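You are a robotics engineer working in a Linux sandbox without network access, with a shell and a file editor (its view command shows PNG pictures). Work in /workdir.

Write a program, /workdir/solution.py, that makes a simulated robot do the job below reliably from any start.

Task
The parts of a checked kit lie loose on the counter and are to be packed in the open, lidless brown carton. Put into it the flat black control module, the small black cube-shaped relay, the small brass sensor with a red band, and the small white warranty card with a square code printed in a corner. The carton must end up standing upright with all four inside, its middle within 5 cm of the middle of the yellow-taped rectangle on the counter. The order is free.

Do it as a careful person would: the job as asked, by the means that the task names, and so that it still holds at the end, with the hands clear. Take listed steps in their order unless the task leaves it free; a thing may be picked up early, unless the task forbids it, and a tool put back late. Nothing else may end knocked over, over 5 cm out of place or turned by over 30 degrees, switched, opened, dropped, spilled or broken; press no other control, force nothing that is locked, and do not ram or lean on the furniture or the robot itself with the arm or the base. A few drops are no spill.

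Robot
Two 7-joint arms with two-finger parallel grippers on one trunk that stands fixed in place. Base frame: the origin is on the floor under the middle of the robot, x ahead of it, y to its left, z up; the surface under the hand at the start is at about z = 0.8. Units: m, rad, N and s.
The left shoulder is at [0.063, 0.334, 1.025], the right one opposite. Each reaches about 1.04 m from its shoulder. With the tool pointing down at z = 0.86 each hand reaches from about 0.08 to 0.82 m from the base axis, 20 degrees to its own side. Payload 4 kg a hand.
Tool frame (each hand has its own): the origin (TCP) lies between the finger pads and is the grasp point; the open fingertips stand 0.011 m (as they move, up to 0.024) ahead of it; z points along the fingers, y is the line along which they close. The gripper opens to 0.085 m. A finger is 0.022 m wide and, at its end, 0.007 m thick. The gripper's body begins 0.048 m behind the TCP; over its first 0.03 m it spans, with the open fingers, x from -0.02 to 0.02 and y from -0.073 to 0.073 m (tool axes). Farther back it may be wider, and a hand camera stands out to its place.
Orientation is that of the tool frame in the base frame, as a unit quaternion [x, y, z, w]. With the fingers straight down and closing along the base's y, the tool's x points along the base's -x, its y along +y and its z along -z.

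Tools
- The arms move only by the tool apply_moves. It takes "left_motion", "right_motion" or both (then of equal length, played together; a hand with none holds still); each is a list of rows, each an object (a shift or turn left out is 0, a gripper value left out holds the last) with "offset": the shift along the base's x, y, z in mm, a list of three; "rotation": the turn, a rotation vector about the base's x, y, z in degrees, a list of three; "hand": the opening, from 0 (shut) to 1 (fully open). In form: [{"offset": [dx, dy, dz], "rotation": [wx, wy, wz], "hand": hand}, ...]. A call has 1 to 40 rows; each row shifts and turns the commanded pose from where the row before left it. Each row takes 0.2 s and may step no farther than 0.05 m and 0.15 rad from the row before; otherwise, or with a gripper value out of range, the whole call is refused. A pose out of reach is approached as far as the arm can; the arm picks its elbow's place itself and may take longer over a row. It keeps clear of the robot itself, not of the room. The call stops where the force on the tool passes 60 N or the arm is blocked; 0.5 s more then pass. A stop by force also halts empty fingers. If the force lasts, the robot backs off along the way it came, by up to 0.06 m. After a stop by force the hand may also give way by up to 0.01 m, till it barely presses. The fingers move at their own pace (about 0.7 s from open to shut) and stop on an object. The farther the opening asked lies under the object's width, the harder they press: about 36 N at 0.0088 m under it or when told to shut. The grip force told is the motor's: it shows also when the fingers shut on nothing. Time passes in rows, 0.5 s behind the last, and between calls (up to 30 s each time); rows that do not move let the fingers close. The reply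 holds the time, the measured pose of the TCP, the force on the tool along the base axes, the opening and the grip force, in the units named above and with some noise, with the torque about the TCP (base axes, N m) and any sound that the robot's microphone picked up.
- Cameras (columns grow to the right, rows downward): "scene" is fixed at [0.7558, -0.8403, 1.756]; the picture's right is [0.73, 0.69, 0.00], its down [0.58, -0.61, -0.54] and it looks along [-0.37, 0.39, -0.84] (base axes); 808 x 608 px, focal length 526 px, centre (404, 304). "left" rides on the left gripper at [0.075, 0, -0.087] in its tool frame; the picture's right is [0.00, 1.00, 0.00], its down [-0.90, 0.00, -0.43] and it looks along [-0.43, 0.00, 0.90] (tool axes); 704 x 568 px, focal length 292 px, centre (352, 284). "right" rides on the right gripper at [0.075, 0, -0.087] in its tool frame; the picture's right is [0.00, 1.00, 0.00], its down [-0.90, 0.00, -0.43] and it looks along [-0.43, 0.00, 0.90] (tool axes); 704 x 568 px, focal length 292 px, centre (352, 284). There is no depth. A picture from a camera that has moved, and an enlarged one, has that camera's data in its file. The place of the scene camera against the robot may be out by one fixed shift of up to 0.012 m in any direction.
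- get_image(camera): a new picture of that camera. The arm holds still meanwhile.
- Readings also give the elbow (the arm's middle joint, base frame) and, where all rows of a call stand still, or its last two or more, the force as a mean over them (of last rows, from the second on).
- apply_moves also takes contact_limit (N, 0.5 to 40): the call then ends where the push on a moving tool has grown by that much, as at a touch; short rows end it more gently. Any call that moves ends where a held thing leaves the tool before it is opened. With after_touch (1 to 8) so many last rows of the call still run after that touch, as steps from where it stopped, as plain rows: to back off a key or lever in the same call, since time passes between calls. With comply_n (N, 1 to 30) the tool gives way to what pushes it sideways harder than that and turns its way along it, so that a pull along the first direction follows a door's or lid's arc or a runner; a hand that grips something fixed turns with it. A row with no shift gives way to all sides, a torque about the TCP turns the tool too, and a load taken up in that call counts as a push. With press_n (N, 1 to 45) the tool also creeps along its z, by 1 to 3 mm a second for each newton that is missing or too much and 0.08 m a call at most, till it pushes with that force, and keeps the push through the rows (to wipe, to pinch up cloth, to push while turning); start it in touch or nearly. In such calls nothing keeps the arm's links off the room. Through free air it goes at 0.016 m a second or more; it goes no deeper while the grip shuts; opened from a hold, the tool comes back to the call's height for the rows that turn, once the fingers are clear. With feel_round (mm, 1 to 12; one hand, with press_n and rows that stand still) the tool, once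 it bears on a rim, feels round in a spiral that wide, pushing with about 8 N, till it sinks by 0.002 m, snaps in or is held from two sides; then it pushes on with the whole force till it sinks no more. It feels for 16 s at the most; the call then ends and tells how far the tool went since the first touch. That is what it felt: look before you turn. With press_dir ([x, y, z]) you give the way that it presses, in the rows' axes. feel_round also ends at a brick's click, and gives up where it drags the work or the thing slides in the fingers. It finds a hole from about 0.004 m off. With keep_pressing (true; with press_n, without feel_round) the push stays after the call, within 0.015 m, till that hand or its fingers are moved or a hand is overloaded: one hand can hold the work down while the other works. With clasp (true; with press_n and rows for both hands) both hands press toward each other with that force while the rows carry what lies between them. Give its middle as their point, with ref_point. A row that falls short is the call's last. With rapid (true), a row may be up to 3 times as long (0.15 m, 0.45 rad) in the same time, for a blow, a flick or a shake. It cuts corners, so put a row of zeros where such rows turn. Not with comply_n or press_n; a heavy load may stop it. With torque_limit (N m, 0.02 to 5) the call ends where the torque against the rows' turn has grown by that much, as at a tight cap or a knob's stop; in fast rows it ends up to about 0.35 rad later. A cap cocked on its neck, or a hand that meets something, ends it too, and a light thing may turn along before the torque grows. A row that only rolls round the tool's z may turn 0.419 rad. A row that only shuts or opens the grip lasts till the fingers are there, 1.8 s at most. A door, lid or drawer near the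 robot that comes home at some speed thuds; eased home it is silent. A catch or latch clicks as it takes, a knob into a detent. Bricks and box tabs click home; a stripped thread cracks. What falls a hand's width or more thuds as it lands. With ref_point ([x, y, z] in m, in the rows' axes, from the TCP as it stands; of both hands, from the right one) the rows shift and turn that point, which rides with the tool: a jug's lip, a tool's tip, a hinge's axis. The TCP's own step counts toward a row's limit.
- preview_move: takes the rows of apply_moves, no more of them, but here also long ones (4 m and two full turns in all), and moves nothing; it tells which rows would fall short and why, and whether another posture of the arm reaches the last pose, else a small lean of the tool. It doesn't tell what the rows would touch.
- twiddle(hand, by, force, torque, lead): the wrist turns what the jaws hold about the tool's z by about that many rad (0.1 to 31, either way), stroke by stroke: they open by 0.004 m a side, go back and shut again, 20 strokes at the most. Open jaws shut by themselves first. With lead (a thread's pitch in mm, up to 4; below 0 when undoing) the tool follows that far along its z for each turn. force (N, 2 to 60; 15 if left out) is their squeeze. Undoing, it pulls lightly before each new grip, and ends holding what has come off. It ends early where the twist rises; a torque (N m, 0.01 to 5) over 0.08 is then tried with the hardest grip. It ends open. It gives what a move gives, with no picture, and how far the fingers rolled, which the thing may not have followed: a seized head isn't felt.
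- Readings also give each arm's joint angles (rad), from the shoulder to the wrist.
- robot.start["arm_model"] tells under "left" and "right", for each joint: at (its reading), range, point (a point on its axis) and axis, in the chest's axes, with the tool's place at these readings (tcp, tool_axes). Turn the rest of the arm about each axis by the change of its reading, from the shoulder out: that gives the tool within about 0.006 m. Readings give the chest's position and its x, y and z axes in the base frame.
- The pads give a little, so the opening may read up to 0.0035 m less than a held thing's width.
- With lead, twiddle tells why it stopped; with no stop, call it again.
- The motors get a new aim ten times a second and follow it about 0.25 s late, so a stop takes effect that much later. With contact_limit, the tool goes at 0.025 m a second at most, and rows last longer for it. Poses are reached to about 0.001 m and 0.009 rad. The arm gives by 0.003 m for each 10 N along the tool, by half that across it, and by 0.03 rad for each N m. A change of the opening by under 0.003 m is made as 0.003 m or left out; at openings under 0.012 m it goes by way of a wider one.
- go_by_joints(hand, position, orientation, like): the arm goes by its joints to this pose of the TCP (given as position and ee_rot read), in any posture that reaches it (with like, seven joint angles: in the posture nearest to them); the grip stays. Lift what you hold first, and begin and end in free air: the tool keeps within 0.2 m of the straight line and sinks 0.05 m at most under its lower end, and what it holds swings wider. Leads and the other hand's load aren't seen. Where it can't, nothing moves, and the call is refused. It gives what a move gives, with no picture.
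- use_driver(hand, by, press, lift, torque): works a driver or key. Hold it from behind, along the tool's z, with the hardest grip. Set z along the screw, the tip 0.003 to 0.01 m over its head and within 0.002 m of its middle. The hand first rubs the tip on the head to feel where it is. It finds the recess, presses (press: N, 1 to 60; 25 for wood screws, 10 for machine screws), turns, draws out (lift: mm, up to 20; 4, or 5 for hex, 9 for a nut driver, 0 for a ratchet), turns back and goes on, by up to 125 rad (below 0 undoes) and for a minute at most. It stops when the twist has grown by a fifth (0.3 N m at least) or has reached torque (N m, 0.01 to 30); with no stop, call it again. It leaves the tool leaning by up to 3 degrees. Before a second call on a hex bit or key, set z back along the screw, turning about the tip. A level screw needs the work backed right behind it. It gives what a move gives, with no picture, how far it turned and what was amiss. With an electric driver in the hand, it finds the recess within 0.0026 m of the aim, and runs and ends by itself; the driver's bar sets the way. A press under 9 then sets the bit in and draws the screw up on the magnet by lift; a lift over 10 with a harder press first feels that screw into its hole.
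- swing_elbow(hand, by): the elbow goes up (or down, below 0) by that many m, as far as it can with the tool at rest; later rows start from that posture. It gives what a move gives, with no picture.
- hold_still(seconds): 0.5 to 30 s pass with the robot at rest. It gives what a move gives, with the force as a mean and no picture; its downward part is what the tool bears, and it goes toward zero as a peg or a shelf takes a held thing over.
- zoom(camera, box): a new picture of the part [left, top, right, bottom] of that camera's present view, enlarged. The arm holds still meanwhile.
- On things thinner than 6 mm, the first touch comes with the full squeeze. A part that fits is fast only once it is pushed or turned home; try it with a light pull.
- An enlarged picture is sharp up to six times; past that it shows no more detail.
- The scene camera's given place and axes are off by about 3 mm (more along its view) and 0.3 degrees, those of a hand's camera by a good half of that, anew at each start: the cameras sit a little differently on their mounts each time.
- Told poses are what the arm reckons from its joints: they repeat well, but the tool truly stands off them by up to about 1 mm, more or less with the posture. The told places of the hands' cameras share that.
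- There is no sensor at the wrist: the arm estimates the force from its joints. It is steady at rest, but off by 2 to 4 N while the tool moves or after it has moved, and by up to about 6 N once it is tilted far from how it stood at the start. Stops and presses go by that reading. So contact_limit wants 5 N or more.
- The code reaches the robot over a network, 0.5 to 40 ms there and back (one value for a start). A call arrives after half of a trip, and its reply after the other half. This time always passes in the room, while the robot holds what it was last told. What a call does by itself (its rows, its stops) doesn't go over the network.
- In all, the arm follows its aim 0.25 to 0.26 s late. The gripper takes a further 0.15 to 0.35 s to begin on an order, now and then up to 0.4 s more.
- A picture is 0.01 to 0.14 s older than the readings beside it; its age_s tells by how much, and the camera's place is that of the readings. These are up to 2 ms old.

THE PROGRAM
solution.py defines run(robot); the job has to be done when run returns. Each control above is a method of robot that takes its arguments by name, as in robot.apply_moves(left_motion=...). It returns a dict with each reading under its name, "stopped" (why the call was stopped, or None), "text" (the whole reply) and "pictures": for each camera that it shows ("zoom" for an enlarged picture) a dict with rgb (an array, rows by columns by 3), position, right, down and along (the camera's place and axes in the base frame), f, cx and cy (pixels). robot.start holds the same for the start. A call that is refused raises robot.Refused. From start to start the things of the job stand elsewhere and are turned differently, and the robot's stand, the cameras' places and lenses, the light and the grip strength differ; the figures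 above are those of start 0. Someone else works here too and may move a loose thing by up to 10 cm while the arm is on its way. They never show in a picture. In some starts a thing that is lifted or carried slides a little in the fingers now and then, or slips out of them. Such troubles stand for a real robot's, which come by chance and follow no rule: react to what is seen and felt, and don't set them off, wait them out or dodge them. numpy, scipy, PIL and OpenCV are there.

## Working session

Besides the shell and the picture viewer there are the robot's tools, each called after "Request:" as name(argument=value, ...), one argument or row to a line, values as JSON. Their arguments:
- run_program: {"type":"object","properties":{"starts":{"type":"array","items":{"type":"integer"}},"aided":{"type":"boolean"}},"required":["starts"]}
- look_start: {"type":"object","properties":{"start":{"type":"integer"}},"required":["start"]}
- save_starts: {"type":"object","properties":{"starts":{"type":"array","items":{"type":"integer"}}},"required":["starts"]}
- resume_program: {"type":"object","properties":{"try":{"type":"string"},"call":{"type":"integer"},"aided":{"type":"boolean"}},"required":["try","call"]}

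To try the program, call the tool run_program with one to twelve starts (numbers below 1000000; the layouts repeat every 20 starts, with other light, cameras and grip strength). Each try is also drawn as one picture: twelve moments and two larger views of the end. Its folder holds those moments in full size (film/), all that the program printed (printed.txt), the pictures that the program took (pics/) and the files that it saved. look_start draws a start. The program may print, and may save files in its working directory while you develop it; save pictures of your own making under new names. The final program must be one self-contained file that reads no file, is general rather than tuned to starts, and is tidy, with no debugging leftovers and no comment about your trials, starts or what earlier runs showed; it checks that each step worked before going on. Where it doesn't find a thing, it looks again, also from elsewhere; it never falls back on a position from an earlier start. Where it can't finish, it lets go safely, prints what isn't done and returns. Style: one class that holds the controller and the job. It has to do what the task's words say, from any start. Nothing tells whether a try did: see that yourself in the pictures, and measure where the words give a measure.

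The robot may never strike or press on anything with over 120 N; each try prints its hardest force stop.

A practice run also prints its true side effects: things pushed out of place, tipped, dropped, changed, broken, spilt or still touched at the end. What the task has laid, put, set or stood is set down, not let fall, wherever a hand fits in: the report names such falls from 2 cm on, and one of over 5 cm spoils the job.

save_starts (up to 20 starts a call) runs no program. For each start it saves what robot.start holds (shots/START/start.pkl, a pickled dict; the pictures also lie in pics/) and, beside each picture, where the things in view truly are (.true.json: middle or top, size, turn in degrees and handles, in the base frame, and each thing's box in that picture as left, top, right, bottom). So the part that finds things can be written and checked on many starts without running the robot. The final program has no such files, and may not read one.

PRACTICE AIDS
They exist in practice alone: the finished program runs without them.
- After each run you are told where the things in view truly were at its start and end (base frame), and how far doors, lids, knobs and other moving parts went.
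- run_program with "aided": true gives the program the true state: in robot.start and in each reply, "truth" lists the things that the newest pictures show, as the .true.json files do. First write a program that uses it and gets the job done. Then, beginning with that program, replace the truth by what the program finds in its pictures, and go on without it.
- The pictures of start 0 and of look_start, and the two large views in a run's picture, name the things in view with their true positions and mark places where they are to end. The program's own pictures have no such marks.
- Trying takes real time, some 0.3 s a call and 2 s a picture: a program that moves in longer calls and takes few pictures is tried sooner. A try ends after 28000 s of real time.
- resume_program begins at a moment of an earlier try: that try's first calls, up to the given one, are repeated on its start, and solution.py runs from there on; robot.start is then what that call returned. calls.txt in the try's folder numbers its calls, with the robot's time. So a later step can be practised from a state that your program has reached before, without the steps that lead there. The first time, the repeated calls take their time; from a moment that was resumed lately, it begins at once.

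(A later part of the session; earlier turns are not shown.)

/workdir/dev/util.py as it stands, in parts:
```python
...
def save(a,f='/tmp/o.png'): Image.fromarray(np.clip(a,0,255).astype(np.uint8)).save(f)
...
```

Request:
run_program(
  starts=[230,231,232,233,234,235,236,237,238,239],
)

```text
start 230: the program ran to its end; ended at 293 s after 162 calls; force stops 0; side effects: none; picture: runs/017_start230/film.png
truly, at the start (base frame, m): control module M 4108 middle [0.329, -0.133, 0.813], turned 139.0 degrees; open carton middle [0.348, -0.473, 0.844], turned 16.0 degrees; relay middle [0.503, -0.491, 0.813], turned 94.0 degrees; temperature sensor middle [0.423, -0.602, 0.809], turned 50.0 degrees; warranty card middle [0.37, -0.63, 0.8], its own corners [[0.313, -0.6, 0.8], [0.36, -0.694, 0.8], [0.427, -0.66, 0.8], [0.38, -0.566, 0.8]], 100% lying open; packing area top [0.595, -0.61, 0.8], turned -90.0 degrees; right catch middle [0.598, 0.042, 0.844], turned to 0.0 degrees (shut 0.0, open 110.0); cable lug middle [0.575, -0.067, 0.812], turned 69.0 degrees; cable lug middle [0.56, -0.096, 0.811], turned -95.0 degrees; cable lug middle [0.561, -0.09, 0.808], turned -27.0 degrees; cable lug middle [0.586, -0.083, 0.807], turned -44.0 degrees; cable lug middle [0.572, -0.122, 0.815], turned 172.0 degrees; cable lug middle [0.566, -0.098, 0.804], turned -139.0 degrees; cable lug middle [0.601, -0.089, 0.815], turned 156.0 degrees; cable lug middle [0.568, -0.111, 0.807], turned 96.0 degrees; cable lug middle [0.579, -0.114, 0.807], turned 95.0 degrees
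truly, at the end (base frame, m): control module M 4108 middle [0.595, -0.631, 0.817], turned -180.0 degrees; open carton middle [0.595, -0.61, 0.844], turned 90.0 degrees; relay middle [0.567, -0.557, 0.817], turned 90.0 degrees; temperature sensor middle [0.623, -0.557, 0.813], turned 90.0 degrees; warranty card middle [0.603, -0.631, 0.83], its own corners [[0.567, -0.578, 0.83], [0.564, -0.683, 0.83], [0.639, -0.684, 0.83], [0.642, -0.579, 0.83]], 100% lying open; packing area top [0.595, -0.61, 0.8], turned -90.0 degrees; weighing tub middle [0.74, -0.55, 0.843], turned -90.0 degrees; organiser lid middle [0.502, 0.337, 0.884], turned to 147.0 degrees (shut 0.0, open 140.0); goods-in pad middle [0.595, -0.82, 0.804], turned 180.0 degrees; mailer tuck flap middle [0.725, -0.799, 0.838], turned to 0.5 degrees (shut -17.0, open 90.0); mailer tab middle [0.722, -0.82, 0.85], turned to 0.0 degrees (shut 0.0, open 150.0); open organiser middle [0.36, 0.338, 0.821], turned -90.0 degrees; tub of nuts middle [0.85, -0.59, 0.843], turned -90.0 degrees; right catch middle [0.274, 0.264, 0.83], turned to 110.0 degrees (shut 0.0, open 110.0); test button middle [0.824, -0.418, 0.855], slid to -0.0 (shut 0.0, open 0.003); marker pen middle [0.7, -0.32, 0.809], turned -85.0 degrees
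truly, parts that move: right catch turns from 0 (shut) to 110 (open) degrees: 0 at the start, 0 to 110 on the way, 110 at the end; organiser lid turns from 0 (shut) to 140 (open) degrees: 147 at the start, 147 to 147 on the way, 147 at the end; left catch turns from 0 (shut) to 110 (open) degrees: 0 at the start, 0 to 0 on the way, 0 at the end; box lid turns from 0 (shut) to 125 (open) degrees: -0 at the start, -0 to -0 on the way, -0 at the end; calculator equals key slides from 0 (shut) to 2 (open) mm: -0 at the start, -0 to -0 on the way, -0 at the end; calculator point key slides from 0 (shut) to 2 (open) mm: -0 at the start, -0 to -0 on the way, -0 at the end; organiser lid turns from 0 (shut) to 140 (open) degrees: -0 at the start, -0 to -0 on the way, -0 at the end; calculator double zero key slides from 0 (shut) to 2 (open) mm: -0 at the start, -0 to -0 on the way, -0 at the end
All four are in the carton, and it stands in the rectangle.

start 231: the program ran to its end; ended at 285 s after 155 calls; force stops 0; side effects: none; picture: runs/017_start231/film.png
truly, at the start (base frame, m): control module M 4108 middle [0.415, -0.08, 0.813], turned 140.0 degrees; open carton middle [0.349, -0.353, 0.844], turned 84.0 degrees; relay middle [0.584, -0.33, 0.813], turned 179.0 degrees; temperature sensor middle [0.677, -0.491, 0.809], turned 38.0 degrees; warranty card middle [0.42, -0.63, 0.8], its own corners [[0.363, -0.6, 0.8], [0.41, -0.694, 0.8], [0.477, -0.66, 0.8], [0.43, -0.566, 0.8]], 100% lying open; packing area top [0.645, -0.61, 0.8], turned -90.0 degrees; right catch middle [0.648, 0.042, 0.844], turned to 0.0 degrees (shut 0.0, open 110.0); cable lug middle [0.61, -0.096, 0.811], turned -95.0 degrees; cable lug middle [0.625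, -0.067, 0.812], turned 69.0 degrees; cable lug middle [0.611, -0.09, 0.808], turned -27.0 degrees; cable lug middle [0.622, -0.122, 0.815], turned 172.0 degrees; cable lug middle [0.636, -0.083, 0.807], turned -44.0 degrees; cable lug middle [0.616, -0.098, 0.804], turned -139.0 degrees; cable lug middle [0.618, -0.111, 0.807], turned 96.0 degrees; cable lug middle [0.651, -0.089, 0.815], turned 156.0 degrees; cable lug middle [0.629, -0.114, 0.807], turned 95.0 degrees
truly, at the end (base frame, m): control module M 4108 middle [0.644, -0.637, 0.817], turned 180.0 degrees; open carton middle [0.645, -0.611, 0.844], turned 90.0 degrees; relay middle [0.617, -0.558, 0.817], turned -91.0 degrees; temperature sensor middle [0.672, -0.555, 0.813], turned 90.0 degrees; warranty card middle [0.649, -0.631, 0.83], its own corners [[0.612, -0.578, 0.829], [0.611, -0.683, 0.83], [0.686, -0.684, 0.83], [0.687, -0.579, 0.83]], 100% lying open; packing area top [0.645, -0.61, 0.8], turned -90.0 degrees; weighing tub middle [0.79, -0.55, 0.843], turned -90.0 degrees; organiser lid middle [0.552, 0.337, 0.884], turned to 147.0 degrees (shut 0.0, open 140.0); goods-in pad middle [0.645, -0.82, 0.804], turned 180.0 degrees; right catch middle [0.324, 0.264, 0.83], turned to 110.0 degrees (shut 0.0, open 110.0); mailer tuck flap middle [0.775, -0.799, 0.838], turned to 0.5 degrees (shut -17.0, open 90.0); open organiser middle [0.41, 0.338, 0.821], turned -90.0 degrees; mailer tab middle [0.772, -0.82, 0.85], turned to 0.0 degrees (shut 0.0, open 150.0); left catch middle [0.326, 0.414, 0.83], turned to 110.0 degrees (shut 0.0, open 110.0); tub of nuts middle [0.9, -0.59, 0.843], turned -90.0 degrees; test button middle [0.874, -0.418, 0.855], slid to -0.0 (shut 0.0, open 0.003)
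truly, parts that move: right catch turns from 0 (shut) to 110 (open) degrees: 0 at the start, 0 to 110 on the way, 110 at the end; organiser lid turns from 0 (shut) to 140 (open) degrees: 147 at the start, -0 to 147 on the way, 147 at the end; left catch turns from 0 (shut) to 110 (open) degrees: 0 at the start, 0 to 110 on the way, 110 at the end; box lid turns from 0 (shut) to 125 (open) degrees: -0 at the start, -0 to -0 on the way, -0 at the end; mailer tab turns from 0 (shut) to 150 (open) degrees: 0 at the start, 0 to 0 on the way, 0 at the end; mailer tuck flap turns from -17 (shut) to 90 (open) degrees: 0.5 at the start, 0.5 to 0.5 on the way, 0.5 at the end; mailer lid turns from 0 (shut) to 125 (open) degrees: -0 at the start, -0 to -0 on the way, -0 at the end; test button slides from 0 (shut) to 3 (open) mm: -0 at the start, -0 to -0 on the way, -0 at the end
All four are in the carton, and it stands in the rectangle.

start 232: the program ran to its end; ended at 313 s after 167 calls; force stops 0; side effects: none; picture: runs/017_start232/film.png
truly, at the start (base frame, m): control module M 4108 middle [0.482, -0.154, 0.813], turned -43.0 degrees; open carton middle [0.389, -0.433, 0.844], turned -175.0 degrees; relay middle [0.547, -0.264, 0.813], turned 117.0 degrees; temperature sensor middle [0.64, -0.191, 0.809], turned 75.0 degrees; warranty card middle [0.42, -0.63, 0.8], its own corners [[0.363, -0.6, 0.8], [0.41, -0.694, 0.8], [0.477, -0.66, 0.8], [0.43, -0.566, 0.8]], 100% lying open; packing area top [0.645, -0.61, 0.8], turned -90.0 degrees; cable lug middle [0.61, -0.096, 0.811], turned -95.0 degrees; cable lug middle [0.611, -0.09, 0.808], turned -27.0 degrees; cable lug middle [0.625, -0.067, 0.812], turned 69.0 degrees; right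 catch middle [0.648, 0.042, 0.844], turned to 0.0 degrees (shut 0.0, open 110.0); cable lug middle [0.622, -0.122, 0.815], turned 172.0 degrees; cable lug middle [0.618, -0.111, 0.807], turned 96.0 degrees; cable lug middle [0.616, -0.098, 0.804], turned -139.0 degrees
truly, at the end (base frame, m): control module M 4108 middle [0.645, -0.629, 0.817], turned 0.0 degrees; open carton middle [0.645, -0.609, 0.844], turned -90.0 degrees; relay middle [0.618, -0.557, 0.817], turned -90.0 degrees; temperature sensor middle [0.673, -0.556, 0.813], turned 90.0 degrees; warranty card middle [0.667, -0.633, 0.83], its own corners [[0.629, -0.582, 0.83], [0.631, -0.687, 0.83], [0.706, -0.685, 0.83], [0.704, -0.58, 0.83]], 100% lying open; packing area top [0.645, -0.61, 0.8], turned -90.0 degrees; weighing tub middle [0.79, -0.55, 0.843], turned -90.0 degrees; organiser lid middle [0.552, 0.337, 0.884], turned to 147.0 degrees (shut 0.0, open 140.0); goods-in pad middle [0.645, -0.82, 0.804], turned 180.0 degrees; right catch middle [0.324, 0.264, 0.83], turned to 110.0 degrees (shut 0.0, open 110.0); mailer tuck flap middle [0.775, -0.799, 0.838], turned to 0.5 degrees (shut -17.0, open 90.0); open organiser middle [0.41, 0.338, 0.821], turned -90.0 degrees; mailer tab middle [0.772, -0.82, 0.85], turned to 0.0 degrees (shut 0.0, open 150.0); tub of nuts middle [0.9, -0.59, 0.843], turned -90.0 degrees; left catch middle [0.326, 0.414, 0.83], turned to 110.0 degrees (shut 0.0, open 110.0); test button middle [0.874, -0.418, 0.855], slid to -0.0 (shut 0.0, open 0.003)
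truly, parts that move: right catch turns from 0 (shut) to 110 (open) degrees: 0 at the start, 0 to 110 on the way, 110 at the end; organiser lid turns from 0 (shut) to 140 (open) degrees: 147 at the start, -0 to 147 on the way, 147 at the end; left catch turns from 0 (shut) to 110 (open) degrees: 110 at the start, 110 to 110 on the way, 110 at the end; left catch turns from 0 (shut) to 110 (open) degrees: 0 at the start, 0 to 0 on the way, 0 at the end; box lid turns from 0 (shut) to 125 (open) degrees: -0 at the start, -0 to -0 on the way, -0 at the end; left catch turns from 0 (shut) to 110 (open) degrees: 110 at the start, 0 to 110 on the way, 110 at the end; mailer tab turns from 0 (shut) to 150 (open) degrees: 0 at the start, 0 to 0 on the way, 0 at the end; mailer tuck flap turns from -17 (shut) to 90 (open) degrees: 0.5 at the start, 0.5 to 0.5 on the way, 0.5 at the end
Setback: the relay is no longer where it was.
All four are in the carton, and it stands in the rectangle.

start 233: the program ran to its end; ended at 354 s after 193 calls; force stops 0; side effects: none; picture: runs/017_start233/film.png
truly, at the start (base frame, m): control module M 4108 middle [0.36, -0.108, 0.813], turned -98.0 degrees; open carton middle [0.379, -0.447, 0.844], turned 13.0 degrees; relay middle [0.533, -0.222, 0.813], turned 180.0 degrees; temperature sensor middle [0.485, -0.615, 0.809], turned -91.0 degrees; warranty card middle [0.37, -0.63, 0.8], its own corners [[0.313, -0.6, 0.8], [0.36, -0.694, 0.8], [0.427, -0.66, 0.8], [0.38, -0.566, 0.8]], 100% lying open; packing area top [0.595, -0.61, 0.8], turned -90.0 degrees; right catch middle [0.598, 0.042, 0.844], turned to 0.0 degrees (shut 0.0, open 110.0); cable lug middle [0.575, -0.067, 0.812], turned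 69.0 degrees; cable lug middle [0.56, -0.096, 0.811], turned -95.0 degrees; cable lug middle [0.561, -0.09, 0.808], turned -27.0 degrees; cable lug middle [0.572, -0.121, 0.815], turned 172.0 degrees; cable lug middle [0.586, -0.083, 0.807], turned -44.0 degrees; cable lug middle [0.566, -0.098, 0.804], turned -139.0 degrees; cable lug middle [0.568, -0.111, 0.807], turned 96.0 degrees; cable lug middle [0.601, -0.089, 0.815], turned 156.0 degrees; cable lug middle [0.579, -0.114, 0.807], turned 95.0 degrees
truly, at the end (base frame, m): control module M 4108 middle [0.596, -0.632, 0.817], turned 180.0 degrees; open carton middle [0.595, -0.611, 0.844], turned 90.0 degrees; relay middle [0.568, -0.557, 0.817], turned -91.0 degrees; temperature sensor middle [0.624, -0.558, 0.813], turned -90.0 degrees; warranty card middle [0.618, -0.636, 0.83], its own corners [[0.58, -0.584, 0.83], [0.581, -0.689, 0.83], [0.656, -0.688, 0.83], [0.655, -0.583, 0.83]], 100% lying open; packing area top [0.595, -0.61, 0.8], turned -90.0 degrees; weighing tub middle [0.74, -0.55, 0.843], turned -90.0 degrees; organiser lid middle [0.502, 0.337, 0.884], turned to 147.0 degrees (shut 0.0, open 140.0); goods-in pad middle [0.595, -0.82, 0.804], turned 180.0 degrees; mailer tuck flap middle [0.725, -0.799, 0.838], turned to 0.5 degrees (shut -17.0, open 90.0); open organiser middle [0.36, 0.338, 0.821], turned -90.0 degrees; mailer tab middle [0.722, -0.82, 0.85], turned to 0.0 degrees (shut 0.0, open 150.0); right catch middle [0.274, 0.264, 0.83], turned to 110.0 degrees (shut 0.0, open 110.0); tub of nuts middle [0.85, -0.59, 0.843], turned -90.0 degrees; test button middle [0.824, -0.418, 0.855], slid to -0.0 (shut 0.0, open 0.003); marker pen middle [0.7, -0.32, 0.809], turned -85.0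 degrees
truly, parts that move: right catch turns from 0 (shut) to 110 (open) degrees: 0 at the start, 0 to 110 on the way, 110 at the end; organiser lid turns from 0 (shut) to 140 (open) degrees: 147 at the start, 147 to 147 on the way, 147 at the end; left catch turns from 0 (shut) to 110 (open) degrees: 0 at the start, 0 to 0 on the way, 0 at the end; box lid turns from 0 (shut) to 125 (open) degrees: -0 at the start, -0 to -0 on the way, -0 at the end; calculator equals key slides from 0 (shut) to 2 (open) mm: -0 at the start, -0 to -0 on the way, -0 at the end; calculator plus key slides from 0 (shut) to 2 (open) mm: -0 at the start, -0 to -0 on the way, -0 at the end; calculator point key slides from 0 (shut) to 2 (open) mm: -0 at the start, -0 to -0 on the way, -0 at the end; calculator minus key slides from 0 (shut) to 2 (open) mm: -0 at the start, -0 to -0 on the way, -0 at the end
Setback: the relay is no longer where it was.
Setback: the module slipped out of the jaws.
All four are in the carton, and it stands in the rectangle.

start 234: the program ran to its end; ended at 314 s after 167 calls; force stops 0; side effects: none; picture: runs/017_start234/film.png
truly, at the start (base frame, m): control module M 4108 middle [0.423, -0.067, 0.813], turned -2.0 degrees; open carton middle [0.397, -0.403, 0.844], turned 8.0 degrees; relay middle [0.629, -0.339, 0.813], turned 70.0 degrees; temperature sensor middle [0.683, -0.642, 0.809], turned -86.0 degrees; warranty card middle [0.42, -0.68, 0.8], its own corners [[0.363, -0.65, 0.8], [0.41, -0.744, 0.8], [0.477, -0.71, 0.8], [0.43, -0.616, 0.8]], 100% lying open; packing area top [0.645, -0.66, 0.8], turned -90.0 degrees; right catch middle [0.324, 0.214, 0.83], turned to 110.0 degrees (shut 0.0, open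 110.0); right catch middle [0.648, -0.008, 0.844], turned to 0.0 degrees (shut 0.0, open 110.0); cable lug middle [0.611, -0.14, 0.808], turned -27.0 degrees; cable lug middle [0.61, -0.146, 0.811], turned -95.0 degrees; cable lug middle [0.625, -0.117, 0.812], turned 69.0 degrees; cable lug middle [0.616, -0.148, 0.804], turned -139.0 degrees; cable lug middle [0.636, -0.133, 0.807], turned -44.0 degrees; left catch middle [0.627, 0.141, 0.844], turned to 0.0 degrees (shut 0.0, open 110.0); cable lug middle [0.618, -0.161, 0.807], turned 96.0 degrees; cable lug middle [0.622, -0.171, 0.815], turned 172.0 degrees
truly, at the end (base frame, m): control module M 4108 middle [0.662, -0.676, 0.817], turned 180.0 degrees; open carton middle [0.645, -0.661, 0.844], turned 90.0 degrees; relay middle [0.619, -0.605, 0.817], turned 91.0 degrees; temperature sensor middle [0.683, -0.606, 0.813], turned -91.0 degrees; warranty card middle [0.649, -0.681, 0.83], its own corners [[0.612, -0.628, 0.83], [0.611, -0.733, 0.83], [0.686, -0.734, 0.83], [0.687, -0.629, 0.83]], 100% lying open; packing area top [0.645, -0.66, 0.8], turned -90.0 degrees; weighing tub middle [0.79, -0.6, 0.843], turned -90.0 degrees; organiser lid middle [0.552, 0.287, 0.884], turned to 147.0 degrees (shut 0.0, open 140.0); goods-in pad middle [0.645, -0.87, 0.804], turned 180.0 degrees; mailer tuck flap middle [0.775, -0.849, 0.838], turned to 0.5 degrees (shut -17.0, open 90.0); left catch middle [0.325, 0.364, 0.83], turned to 110.0 degrees (shut 0.0, open 110.0); open organiser middle [0.41, 0.288, 0.821], turned -90.0 degrees; right catch middle [0.324, 0.214, 0.83], turned to 110.0 degrees (shut 0.0, open 110.0); mailer tab middle [0.772, -0.87, 0.85], turned to 0.0 degrees (shut 0.0, open 150.0);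 tub of nuts middle [0.9, -0.64, 0.843], turned -90.0 degrees; test button middle [0.874, -0.468, 0.855], slid to -0.0 (shut 0.0, open 0.003)
truly, parts that move: right catch turns from 0 (shut) to 110 (open) degrees: 110 at the start, 110 to 110 on the way, 110 at the end; right catch turns from 0 (shut) to 110 (open) degrees: 0 at the start, 0 to 0 on the way, 0 at the end; left catch turns from 0 (shut) to 110 (open) degrees: 0 at the start, 0 to 110 on the way, 110 at the end; organiser lid turns from 0 (shut) to 140 (open) degrees: 147 at the start, 147 to 147 on the way, 147 at the end; left catch turns from 0 (shut) to 110 (open) degrees: 110 at the start, 110 to 110 on the way, 110 at the end; right catch turns from 0 (shut) to 110 (open) degrees: 110 at the start, 0 to 110 on the way, 110 at the end; left catch turns from 0 (shut) to 110 (open) degrees: 0 at the start, 0 to 0 on the way, 0 at the end; calculator point key slides from 0 (shut) to 2 (open) mm: -0 at the start, -0 to -0 on the way, -0 at the end
Setback: the carton slipped out of the jaws.
All four are in the carton, and it stands in the rectangle.

start 235: the program ran to its end; ended at 286 s after 156 calls; force stops 0; side effects: none; picture: runs/017_start235/film.png
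truly, at the start (base frame, m): control module M 4108 middle [0.54, -0.08, 0.813], turned 126.0 degrees; open carton middle [0.415, -0.354, 0.844], turned 91.0 degrees; relay middle [0.47, -0.202, 0.813], turned -45.0 degrees; temperature sensor middle [0.758, -0.15, 0.809], turned -108.0 degrees; warranty card middle [0.47, -0.58, 0.8], its own corners [[0.413, -0.55, 0.8], [0.46, -0.644, 0.8], [0.527, -0.61, 0.8], [0.48, -0.516, 0.8]], 100% lying open; packing area top [0.695, -0.56, 0.8], turned -90.0 degrees; cable lug middle [0.66, -0.046, 0.811], turned -95.0 degrees; cable lug middle [0.661, -0.04, 0.808], turned -27.0 degrees; cable lug middle [0.675, -0.017, 0.812], turned 69.0 degrees; right catch middle [0.698, 0.092, 0.844], turned to 0.0 degrees (shut 0.0, open 110.0); cable lug middle [0.672, -0.072, 0.815], turned 172.0 degrees; cable lug middle [0.666, -0.048, 0.804], turned -139.0 degrees; cable lug middle [0.668, -0.061, 0.807], turned 96.0 degrees; cable lug middle [0.686, -0.033, 0.807], turned -44.0 degrees; cable lug middle [0.679, -0.064, 0.807], turned 95.0 degrees; cable lug middle [0.701, -0.039, 0.815], turned 156.0 degrees
truly, at the end (base frame, m): control module M 4108 middle [0.695, -0.582, 0.817], turned 179.0 degrees; open carton middle [0.695, -0.559, 0.844], turned 90.0 degrees; relay middle [0.667, -0.507, 0.817], turned -90.0 degrees; temperature sensor middle [0.717, -0.505, 0.813], turned -89.0 degrees; warranty card middle [0.698, -0.578, 0.83], its own corners [[0.661, -0.525, 0.829], [0.66, -0.63, 0.83], [0.735, -0.631, 0.83], [0.736, -0.526, 0.83]], 100% lying open; packing area top [0.695, -0.56, 0.8], turned -90.0 degrees; weighing tub middle [0.84, -0.5, 0.843], turned -90.0 degrees; goods-in pad middle [0.695, -0.77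, 0.804], turned 180.0 degrees; right catch middle [0.374, 0.314, 0.83], turned to 110.0 degrees (shut 0.0, open 110.0); mailer tuck flap middle [0.825, -0.749, 0.838], turned to 0.5 degrees (shut -17.0, open 90.0); mailer tab middle [0.822, -0.77, 0.85], turned to 0.0 degrees (shut 0.0, open 150.0); organiser lid middle [0.602, 0.387, 0.884], turned to 147.0 degrees (shut 0.0, open 140.0); tub of nuts middle [0.95, -0.54, 0.843], turned -90.0 degrees; test button middle [0.924, -0.368, 0.855], slid to -0.0 (shut 0.0, open 0.003); marker pen middle [0.8, -0.27, 0.809], turned -85.0 degrees; open organiser middle [0.46, 0.388, 0.821], turned -90.0 degrees
truly, parts that move: right catch turns from 0 (shut) to 110 (open) degrees: 0 at the start, 0 to 110 on the way, 110 at the end; organiser lid turns from 0 (shut) to 140 (open) degrees: 147 at the start, 147 to 147 on the way, 147 at the end; left catch turns from 0 (shut) to 110 (open) degrees: 0 at the start, 0 to 110 on the way, 0 at the end; mailer tab turns from 0 (shut) to 150 (open) degrees: 0 at the start, 0 to 0 on the way, 0 at the end; mailer tuck flap turns from -17 (shut) to 90 (open) degrees: 0.5 at the start, 0.5 to 0.5 on the way, 0.5 at the end; mailer lid turns from 0 (shut) to 125 (open) degrees: -0 at the start, -0 to -0 on the way, -0 at the end; test button slides from 0 (shut) to 3 (open) mm: -0 at the start, -0 to -0 on the way, -0 at the end; tester power switch turns from 0 (shut) to 44 (open) degrees: 0 at the start, 0 to 0 on the way, 0 at the end
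All four are in the carton, and it stands in the rectangle.

start 236: the program ran to its end; ended at 360 s after 195 calls; force stops 0; side effects: none; picture: runs/017_start236/film.png
truly, at the start (base frame, m): control module M 4108 middle [0.336, -0.221, 0.813], turned 47.0 degrees; open carton middle [0.356, -0.466, 0.844], turned -165.0 degrees; relay middle [0.615, -0.232, 0.813], turned 147.0 degrees; temperature sensor middle [0.39, -0.339, 0.809], turned 170.0 degrees; warranty card middle [0.37, -0.63, 0.8], its own corners [[0.313, -0.6, 0.8], [0.36, -0.694, 0.8], [0.427, -0.66, 0.8], [0.38, -0.566, 0.8]], 100% lying open; packing area top [0.595, -0.61, 0.8], turned -90.0 degrees; cable lug middle [0.56, -0.096, 0.811], turned -95.0 degrees; cable lug middle [0.561, -0.09, 0.808], turned -27.0 degrees; cable lug middle [0.575, -0.067, 0.812], turned 69.0 degrees; cable lug middle [0.572, -0.122, 0.815], turned 172.0 degrees; cable lug middle [0.568, -0.111, 0.807], turned 96.0 degrees; right catch middle [0.598, 0.042, 0.844], turned to 0.0 degrees (shut 0.0, open 110.0); cable lug middle [0.566, -0.098, 0.804], turned -139.0 degrees; cable lug middle [0.586, -0.083, 0.807], turned -44.0 degrees; cable lug middle [0.579, -0.114, 0.807], turned 95.0 degrees; cable lug middle [0.589, -0.121, 0.811], turned 127.0 degrees
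truly, at the end (base frame, m): control module M 4108 middle [0.595, -0.627, 0.817], turned 1.0 degrees; open carton middle [0.595, -0.61, 0.844], turned -90.0 degrees; relay middle [0.567, -0.553, 0.817], turned 91.0 degrees; temperature sensor middle [0.626, -0.554, 0.813], turned -90.0 degrees; warranty card middle [0.606, -0.63, 0.83], its own corners [[0.569, -0.577, 0.83], [0.569, -0.682, 0.83], [0.644, -0.683, 0.83], [0.644, -0.578, 0.83]], 100% lying open; packing area top [0.595, -0.61, 0.8], turned -90.0 degrees; weighing tub middle [0.74, -0.55, 0.843], turned -90.0 degrees; organiser lid middle [0.502, 0.337, 0.884], turned to 147.0 degrees (shut 0.0, open 140.0); goods-in pad middle [0.595, -0.82, 0.804], turned 180.0 degrees; open organiser middle [0.36, 0.338, 0.821], turned -90.0 degrees; mailer tab middle [0.722, -0.82, 0.85], turned to 0.0 degrees (shut 0.0, open 150.0); right catch middle [0.274, 0.264, 0.83], turned to 110.0 degrees (shut 0.0, open 110.0); tub of nuts middle [0.85, -0.59, 0.843], turned -90.0 degrees; test button middle [0.824, -0.418, 0.855], slid to -0.0 (shut 0.0, open 0.003); marker pen middle [0.7, -0.32, 0.809], turned -85.0 degrees; left catch middle [0.276, 0.414, 0.83], turned to 110.0 degrees (shut 0.0, open 110.0)
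truly, parts that move: right catch turns from 0 (shut) to 110 (open) degrees: 0 at the start, 0 to 110 on the way, 110 at the end; organiser lid turns from 0 (shut) to 140 (open) degrees: 147 at the start, 147 to 147 on the way, 147 at the end; right catch turns from 0 (shut) to 110 (open) degrees: 110 at the start, 110 to 110 on the way, 110 at the end; left catch turns from 0 (shut) to 110 (open) degrees: 0 at the start, 0 to 110 on the way, 110 at the end; box lid turns from 0 (shut) to 125 (open) degrees: -0 at the start, -0 to -0 on the way, -0 at the end; calculator point key slides from 0 (shut) to 2 (open) mm: -0 at the start, -0 to -0 on the way, -0 at the end; organiser lid turns from 0 (shut) to 140 (open) degrees: -0 at the start, -0 to -0 on the way, -0 at the end; calculator three key slides from 0 (shut) to 2 (open) mm: -0 at the start, -0 to -0 on the way, -0 at the end
Setback: the relay slipped out of the jaws.
Setback: the relay slipped out of the jaws.
All four are in the carton, and it stands in the rectangle.

start 237: the program ran to its end; ended at 285 s after 159 calls; force stops 0; side effects: none; picture: runs/017_start237/film.png
truly, at the start (base frame, m): control module M 4108 middle [0.409, -0.137, 0.813], turned 138.0 degrees; open carton middle [0.364, -0.44, 0.844], turned -103.0 degrees; relay middle [0.644, -0.507, 0.813], turned -98.0 degrees; temperature sensor middle [0.547, -0.547, 0.809], turned -117.0 degrees; warranty card middle [0.37, -0.68, 0.8], its own corners [[0.313, -0.65, 0.8], [0.36, -0.744, 0.8], [0.427, -0.71, 0.8], [0.38, -0.616, 0.8]], 100% lying open; packing area top [0.595, -0.66, 0.8], turned -90.0 degrees; right catch middle [0.598, -0.008, 0.844], turned to 0.0 degrees (shut 0.0, open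 110.0); cable lug middle [0.56, -0.146, 0.811], turned -95.0 degrees; cable lug middle [0.561, -0.14, 0.808], turned -27.0 degrees; cable lug middle [0.575, -0.117, 0.812], turned 69.0 degrees; cable lug middle [0.566, -0.148, 0.804], turned -139.0 degrees; cable lug middle [0.586, -0.133, 0.807], turned -44.0 degrees; cable lug middle [0.572, -0.172, 0.815], turned 172.0 degrees; cable lug middle [0.568, -0.161, 0.807], turned 96.0 degrees; cable lug middle [0.579, -0.164, 0.807], turned 95.0 degrees; cable lug middle [0.601, -0.139, 0.815], turned 156.0 degrees
truly, at the end (base frame, m): control module M 4108 middle [0.596, -0.679, 0.817], turned -180.0 degrees; open carton middle [0.596, -0.659, 0.844], turned -90.0 degrees; relay middle [0.568, -0.605, 0.817], turned -90.0 degrees; temperature sensor middle [0.625, -0.6, 0.813], turned -89.0 degrees; warranty card middle [0.597, -0.68, 0.83], its own corners [[0.56, -0.627, 0.83], [0.56, -0.732, 0.83], [0.635, -0.732, 0.83], [0.635, -0.627, 0.83]], 100% lying open; packing area top [0.595, -0.66, 0.8], turned -90.0 degrees; weighing tub middle [0.74, -0.6, 0.843], turned -90.0 degrees; organiser lid middle [0.502, 0.287, 0.884], turned to 147.0 degrees (shut 0.0, open 140.0); goods-in pad middle [0.595, -0.87, 0.804], turned 180.0 degrees; mailer tuck flap middle [0.725, -0.849, 0.838], turned to 0.5 degrees (shut -17.0, open 90.0); open organiser middle [0.36, 0.288, 0.821], turned -90.0 degrees; mailer tab middle [0.722, -0.87, 0.85], turned to 0.0 degrees (shut 0.0, open 150.0); tub of nuts middle [0.85, -0.64, 0.843], turned -90.0 degrees; test button middle [0.824, -0.468, 0.855], slid to -0.0 (shut 0.0, open 0.003); left catch middle [0.276, 0.364, 0.83], turned to 110.0 degrees (shut 0.0, open 110.0);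 marker pen middle [0.7, -0.37, 0.809], turned -85.0 degrees
truly, parts that move: right catch turns from 0 (shut) to 110 (open) degrees: 0 at the start, 0 to 110 on the way, 110 at the end; organiser lid turns from 0 (shut) to 140 (open) degrees: 147 at the start, 147 to 147 on the way, 147 at the end; left catch turns from 0 (shut) to 110 (open) degrees: 110 at the start, 110 to 110 on the way, 110 at the end; box lid turns from 0 (shut) to 125 (open) degrees: -0 at the start, -0 to -0 on the way, -0 at the end; left catch turns from 0 (shut) to 110 (open) degrees: 0 at the start, 0 to 0 on the way, 0 at the end; calculator plus key slides from 0 (shut) to 2 (open) mm: -0 at the start, -0 to -0 on the way, -0 at the end; calculator point key slides from 0 (shut) to 2 (open) mm: -0 at the start, -0 to -0 on the way, -0 at the end; calculator double zero key slides from 0 (shut) to 2 (open) mm: -0 at the start, -0 to -0 on the way, -0 at the end
All four are in the carton, and it stands in the rectangle.

start 238: the program ran to its end; ended at 309 s after 159 calls; force stops 0; side effects: none; picture: runs/017_start238/film.png
truly, at the start (base frame, m): control module M 4108 middle [0.38, -0.211, 0.813], turned 90.0 degrees; open carton middle [0.384, -0.448, 0.844], turned -180.0 degrees; relay middle [0.679, -0.236, 0.813], turned -174.0 degrees; temperature sensor middle [0.525, -0.445, 0.809], turned -20.0 degrees; warranty card middle [0.42, -0.63, 0.8], its own corners [[0.363, -0.6, 0.8], [0.41, -0.694, 0.8], [0.477, -0.66, 0.8], [0.43, -0.566, 0.8]], 100% lying open; packing area top [0.645, -0.61, 0.8], turned -90.0 degrees; cable lug middle [0.61, -0.096, 0.811], turned -95.0 degrees; cable lug middle [0.611, -0.09, 0.808], turned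 -27.0 degrees; cable lug middle [0.625, -0.067, 0.812], turned 69.0 degrees; cable lug middle [0.622, -0.122, 0.815], turned 172.0 degrees; right catch middle [0.648, 0.042, 0.844], turned to 0.0 degrees (shut 0.0, open 110.0); cable lug middle [0.618, -0.111, 0.807], turned 96.0 degrees; cable lug middle [0.616, -0.098, 0.804], turned -139.0 degrees; cable lug middle [0.636, -0.083, 0.807], turned -44.0 degrees; cable lug middle [0.629, -0.114, 0.807], turned 95.0 degrees; cable lug middle [0.639, -0.121, 0.811], turned 127.0 degrees
truly, at the end (base frame, m): control module M 4108 middle [0.643, -0.627, 0.817], turned -180.0 degrees; open carton middle [0.644, -0.61, 0.844], turned -90.0 degrees; relay middle [0.616, -0.557, 0.817], turned -90.0 degrees; temperature sensor middle [0.676, -0.563, 0.813], turned -3.0 degrees; warranty card middle [0.648, -0.63, 0.83], its own corners [[0.611, -0.577, 0.83], [0.61, -0.682, 0.83], [0.685, -0.683, 0.83], [0.686, -0.578, 0.83]], 100% lying open; packing area top [0.645, -0.61, 0.8], turned -90.0 degrees; weighing tub middle [0.79, -0.55, 0.843], turned -90.0 degrees; organiser lid middle [0.552, 0.337, 0.884], turned to 147.0 degrees (shut 0.0, open 140.0); goods-in pad middle [0.645, -0.82, 0.804], turned 180.0 degrees; right catch middle [0.324, 0.264, 0.83], turned to 110.0 degrees (shut 0.0, open 110.0); mailer tuck flap middle [0.775, -0.799, 0.838], turned to 0.5 degrees (shut -17.0, open 90.0); open organiser middle [0.41, 0.338, 0.821], turned -90.0 degrees; mailer tab middle [0.772, -0.82, 0.85], turned to 0.0 degrees (shut 0.0, open 150.0); left catch middle [0.326, 0.414, 0.83], turned to 110.0 degrees (shut 0.0, open 110.0); tub of nuts middle [0.9, -0.59, 0.843], turned -90.0 degrees; test button middle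 [0.874, -0.418, 0.855], slid to -0.0 (shut 0.0, open 0.003)
truly, parts that move: right catch turns from 0 (shut) to 110 (open) degrees: 0 at the start, 0 to 110 on the way, 110 at the end; organiser lid turns from 0 (shut) to 140 (open) degrees: 147 at the start, -0 to 147 on the way, 147 at the end; left catch turns from 0 (shut) to 110 (open) degrees: 110 at the start, 110 to 110 on the way, 110 at the end; left catch turns from 0 (shut) to 110 (open) degrees: 0 at the start, 0 to 0 on the way, 0 at the end; box lid turns from 0 (shut) to 125 (open) degrees: -0 at the start, -0 to -0 on the way, -0 at the end; mailer tab turns from 0 (shut) to 150 (open) degrees: 0 at the start, 0 to 0 on the way, 0 at the end; mailer tuck flap turns from -17 (shut) to 90 (open) degrees: 0.5 at the start, 0.5 to 0.5 on the way, 0.5 at the end; mailer lid turns from 0 (shut) to 125 (open) degrees: -0 at the start, -0 to -0 on the way, -0 at the end
All four are in the carton, and it stands in the rectangle.

start 239: the program ran to its end; ended at 285 s after 158 calls; force stops 0; side effects: none; picture: runs/017_start239/film.png
truly, at the start (base frame, m): control module M 4108 middle [0.585, -0.054, 0.813], turned -79.0 degrees; open carton middle [0.508, -0.389, 0.844], turned 88.0 degrees; relay middle [0.554, -0.561, 0.813], turned -63.0 degrees; temperature sensor middle [0.759, -0.592, 0.809], turned 108.0 degrees; warranty card middle [0.47, -0.68, 0.8], its own corners [[0.413, -0.65, 0.8], [0.46, -0.744, 0.8], [0.527, -0.71, 0.8], [0.48, -0.616, 0.8]], 100% lying open; packing area top [0.695, -0.66, 0.8], turned -90.0 degrees; right catch middle [0.698, -0.008, 0.844], turned to 0.0 degrees (shut 0.0, open 110.0); left catch middle [0.677, 0.141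, 0.844], turned to 0.0 degrees (shut 0.0, open 110.0); cable lug middle [0.675, -0.117, 0.812], turned 69.0 degrees; cable lug middle [0.66, -0.146, 0.811], turned -95.0 degrees; cable lug middle [0.661, -0.14, 0.808], turned -27.0 degrees; cable lug middle [0.686, -0.133, 0.807], turned -44.0 degrees; cable lug middle [0.666, -0.148, 0.804], turned -139.0 degrees; organiser lid middle [0.762, 0.077, 0.845], turned to -0.0 degrees (shut 0.0, open 140.0); cable lug middle [0.672, -0.172, 0.815], turned 172.0 degrees; cable lug middle [0.668, -0.161, 0.807], turned 96.0 degrees
truly, at the end (base frame, m): control module M 4108 middle [0.696, -0.68, 0.817], turned 180.0 degrees; open carton middle [0.695, -0.659, 0.844], turned 90.0 degrees; relay middle [0.666, -0.606, 0.817], turned -92.0 degrees; temperature sensor middle [0.716, -0.605, 0.813], turned 94.0 degrees; warranty card middle [0.702, -0.678, 0.83], its own corners [[0.665, -0.626, 0.83], [0.664, -0.731, 0.83], [0.739, -0.731, 0.83], [0.74, -0.626, 0.83]], 99% lying open; packing area top [0.695, -0.66, 0.8], turned -90.0 degrees; weighing tub middle [0.84, -0.6, 0.843], turned -90.0 degrees; goods-in pad middle [0.695, -0.87, 0.804], turned 180.0 degrees; right catch middle [0.374, 0.214, 0.83], turned to 110.0 degrees (shut 0.0, open 110.0); mailer tuck flap middle [0.825, -0.849, 0.838], turned to 0.5 degrees (shut -17.0, open 90.0); organiser lid middle [0.602, 0.287, 0.884], turned to 147.0 degrees (shut 0.0, open 140.0); open organiser middle [0.46, 0.288, 0.821], turned -90.0 degrees; mailer tab middle [0.822, -0.87, 0.85], turned to 0.0 degrees (shut 0.0, open 150.0); tub of nuts middle [0.95, -0.64, 0.843], turned -90.0 degrees; test button middle [0.924, -0.468, 0.855], slid to -0.0 (shut 0.0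, open 0.003); marker pen middle [0.8, -0.37, 0.809], turned -85.0 degrees
truly, parts that move: right catch turns from 0 (shut) to 110 (open) degrees: 0 at the start, 0 to 110 on the way, 110 at the end; left catch turns from 0 (shut) to 110 (open) degrees: 0 at the start, 0 to 110 on the way, 0 at the end; organiser lid turns from 0 (shut) to 140 (open) degrees: -0 at the start, -0 to 147 on the way, 147 at the end; box lid turns from 0 (shut) to 125 (open) degrees: -0 at the start, -0 to -0 on the way, -0 at the end; mailer tuck flap turns from -17 (shut) to 90 (open) degrees: 0.5 at the start, 0.5 to 0.5 on the way, 0.5 at the end; mailer tab turns from 0 (shut) to 150 (open) degrees: 0 at the start, 0 to 0 on the way, 0 at the end; mailer lid turns from 0 (shut) to 125 (open) degrees: -0 at the start, -0 to -0 on the way, -0 at the end; mailer left dust flap turns from -11 (shut) to 85 (open) degrees: 0.6 at the start, 0.6 to 0.6 on the way, 0.6 at the end
All four are in the carton, and it stands in the rectangle.
```

View /workdir/runs/017_start236/film.png

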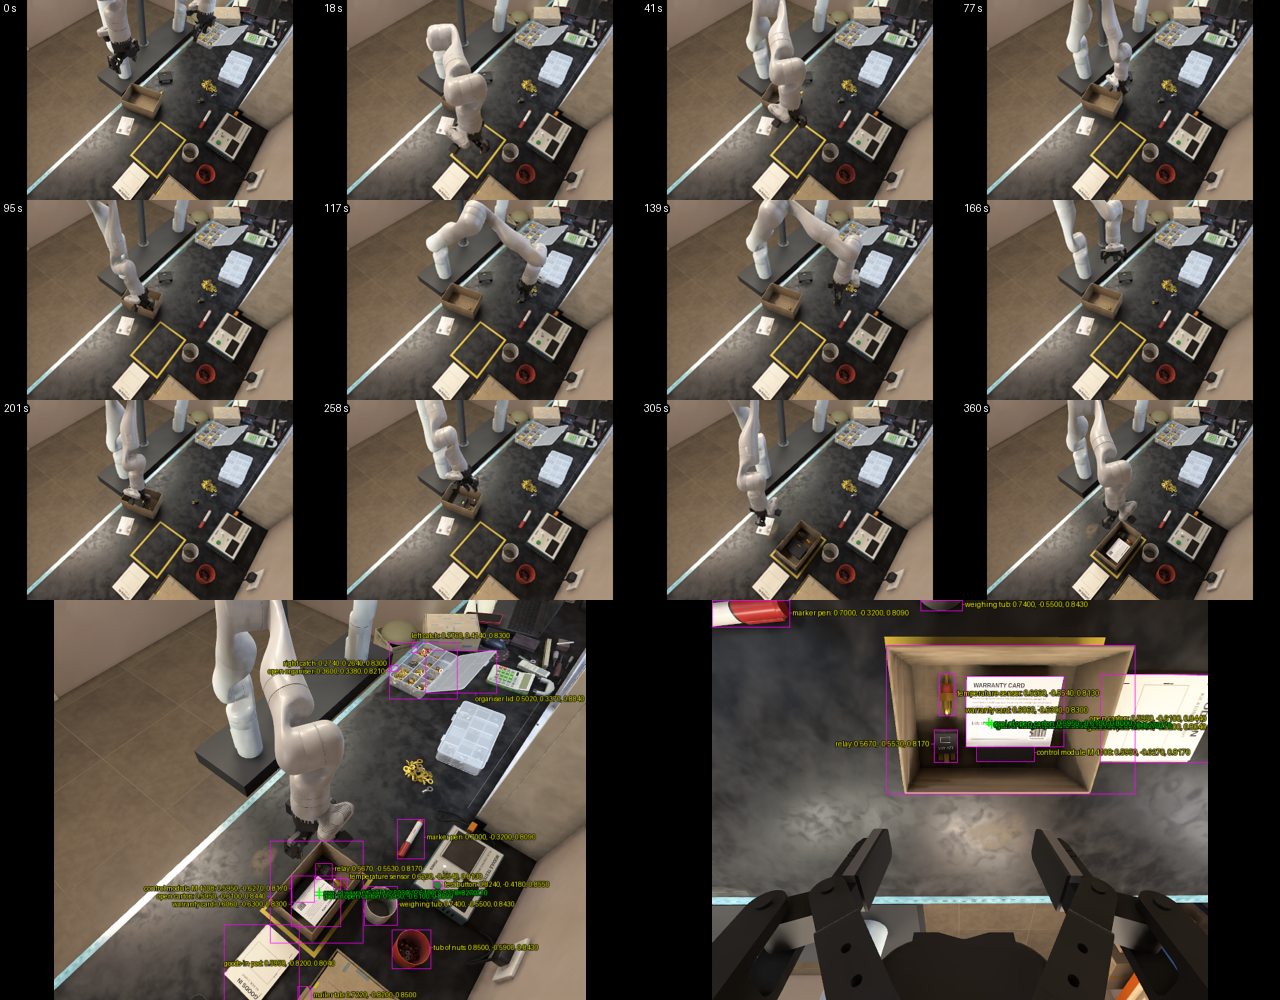

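View /workdir/runs/017_start233/film.png

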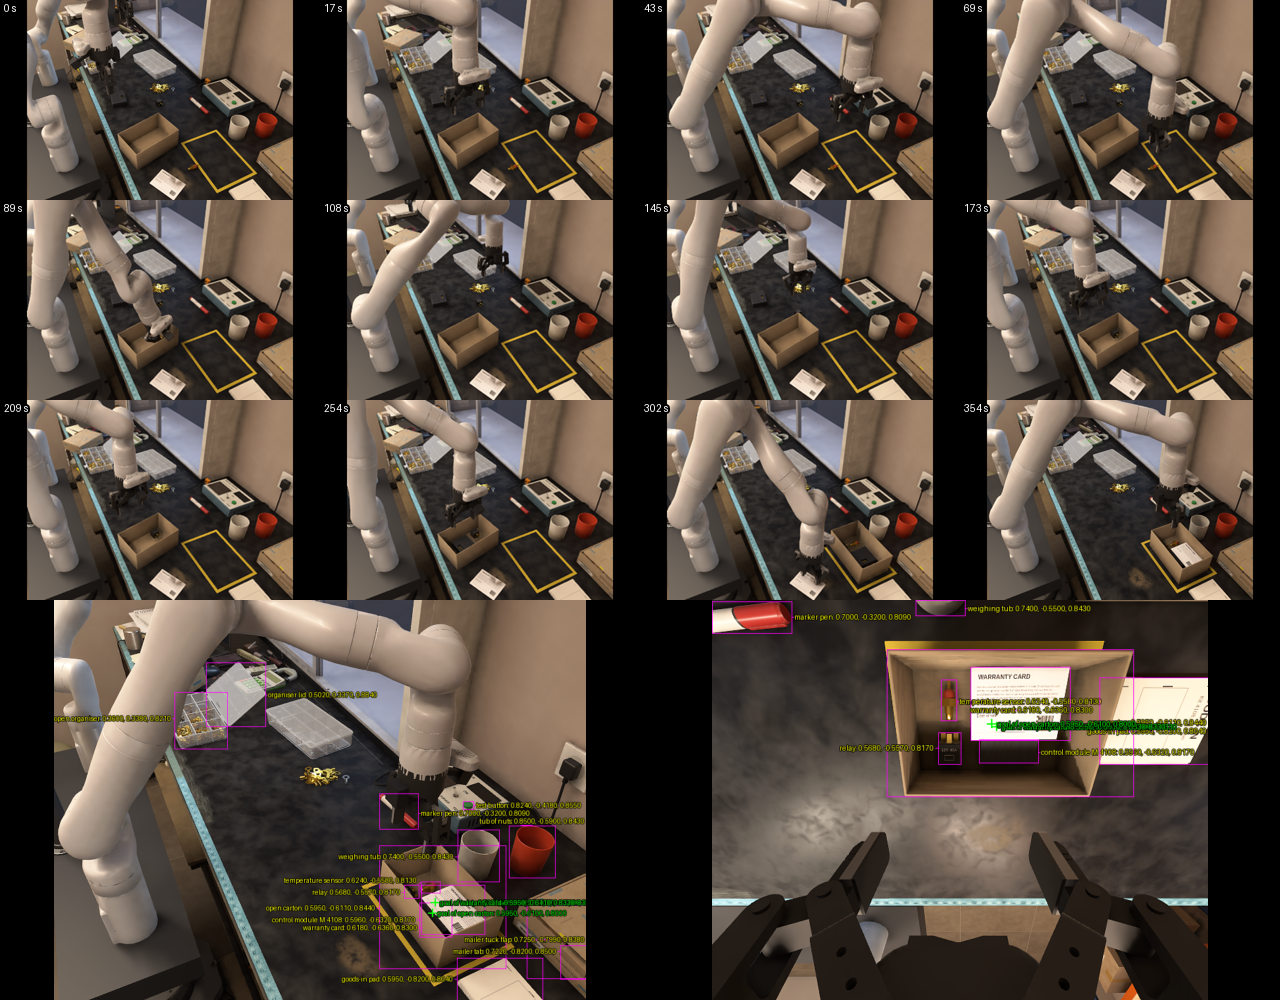

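```bash
cd /workdir && ls runs/017_start239 runs/017_start239/film && cmp solution.py dev/final_v2.py && echo same && grep -nE "open\(|pickle|import os|truth|imwrite|\.save\(|TODO|start [0-9]" solution.py; python3 -m pyflakes solution.py 2>&1 | head
```

```text
runs/017_start239:
calls.txt
film
film.png
pics
printed.txt
solution.py

runs/017_start239/film:
00_0s.png
01_20s.png
02_46s.png
03_66s.png
04_84s.png
05_102s.png
06_124s.png
07_148s.png
08_177s.png
09_204s.png
10_243s.png
11_285s.png
same
python3.13: No module named pyflakes
```

```bash
cd /workdir && python3 -B -c "
from PIL import Image
import glob
rows=[]
for s in ('017_start239','017_start234'):
    f=sorted(glob.glob(f'runs/{s}/film/*.png'))
    rows.append([Image.open(f[0]).convert('RGB'),Image.open(f[-1]).convert('RGB')])
w,h=rows[0][0].size
o=Image.new('RGB',(2*w,2*h))
for j,r in enumerate(rows):
    for i,im in enumerate(r): o.paste(im,(i*w,j*h))
o.save('dev/first_last.png'); print(o.size)"
```

```text
(1280, 800)
```

View /workdir/dev/first_last.png

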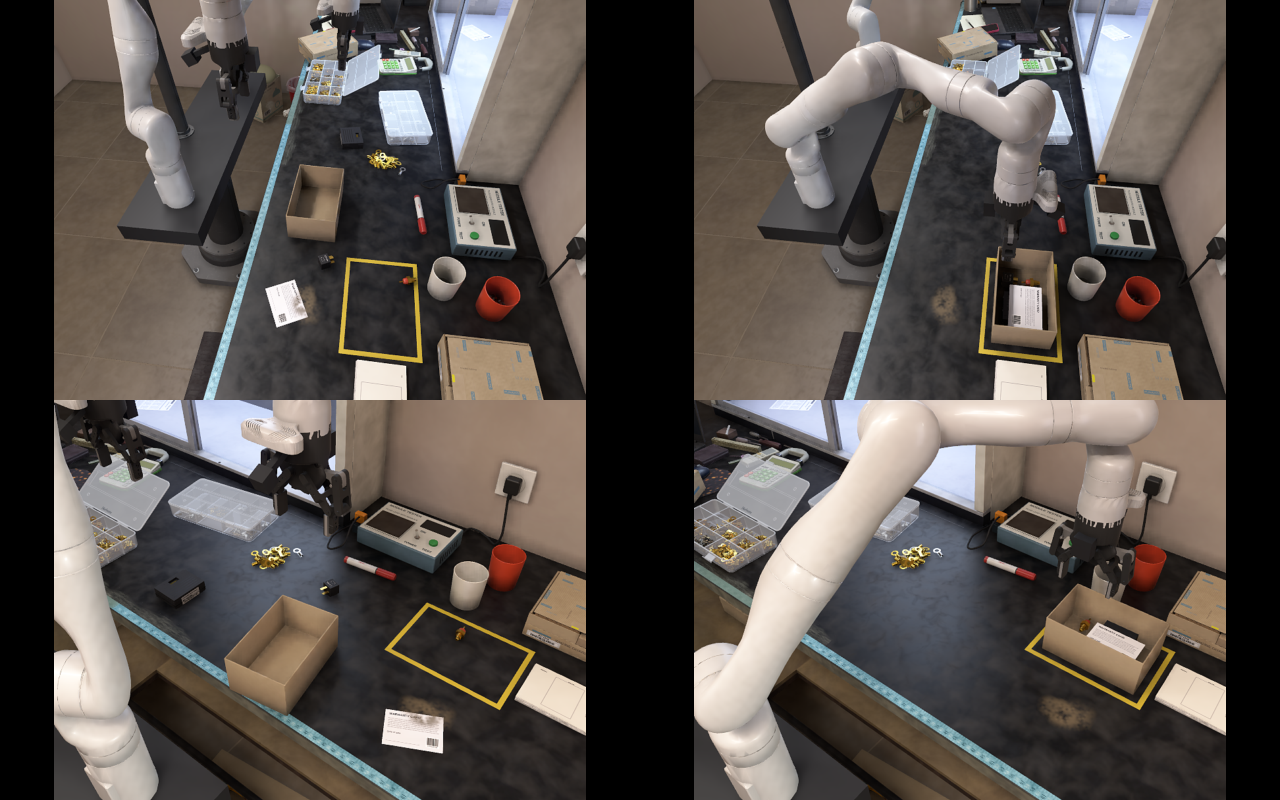

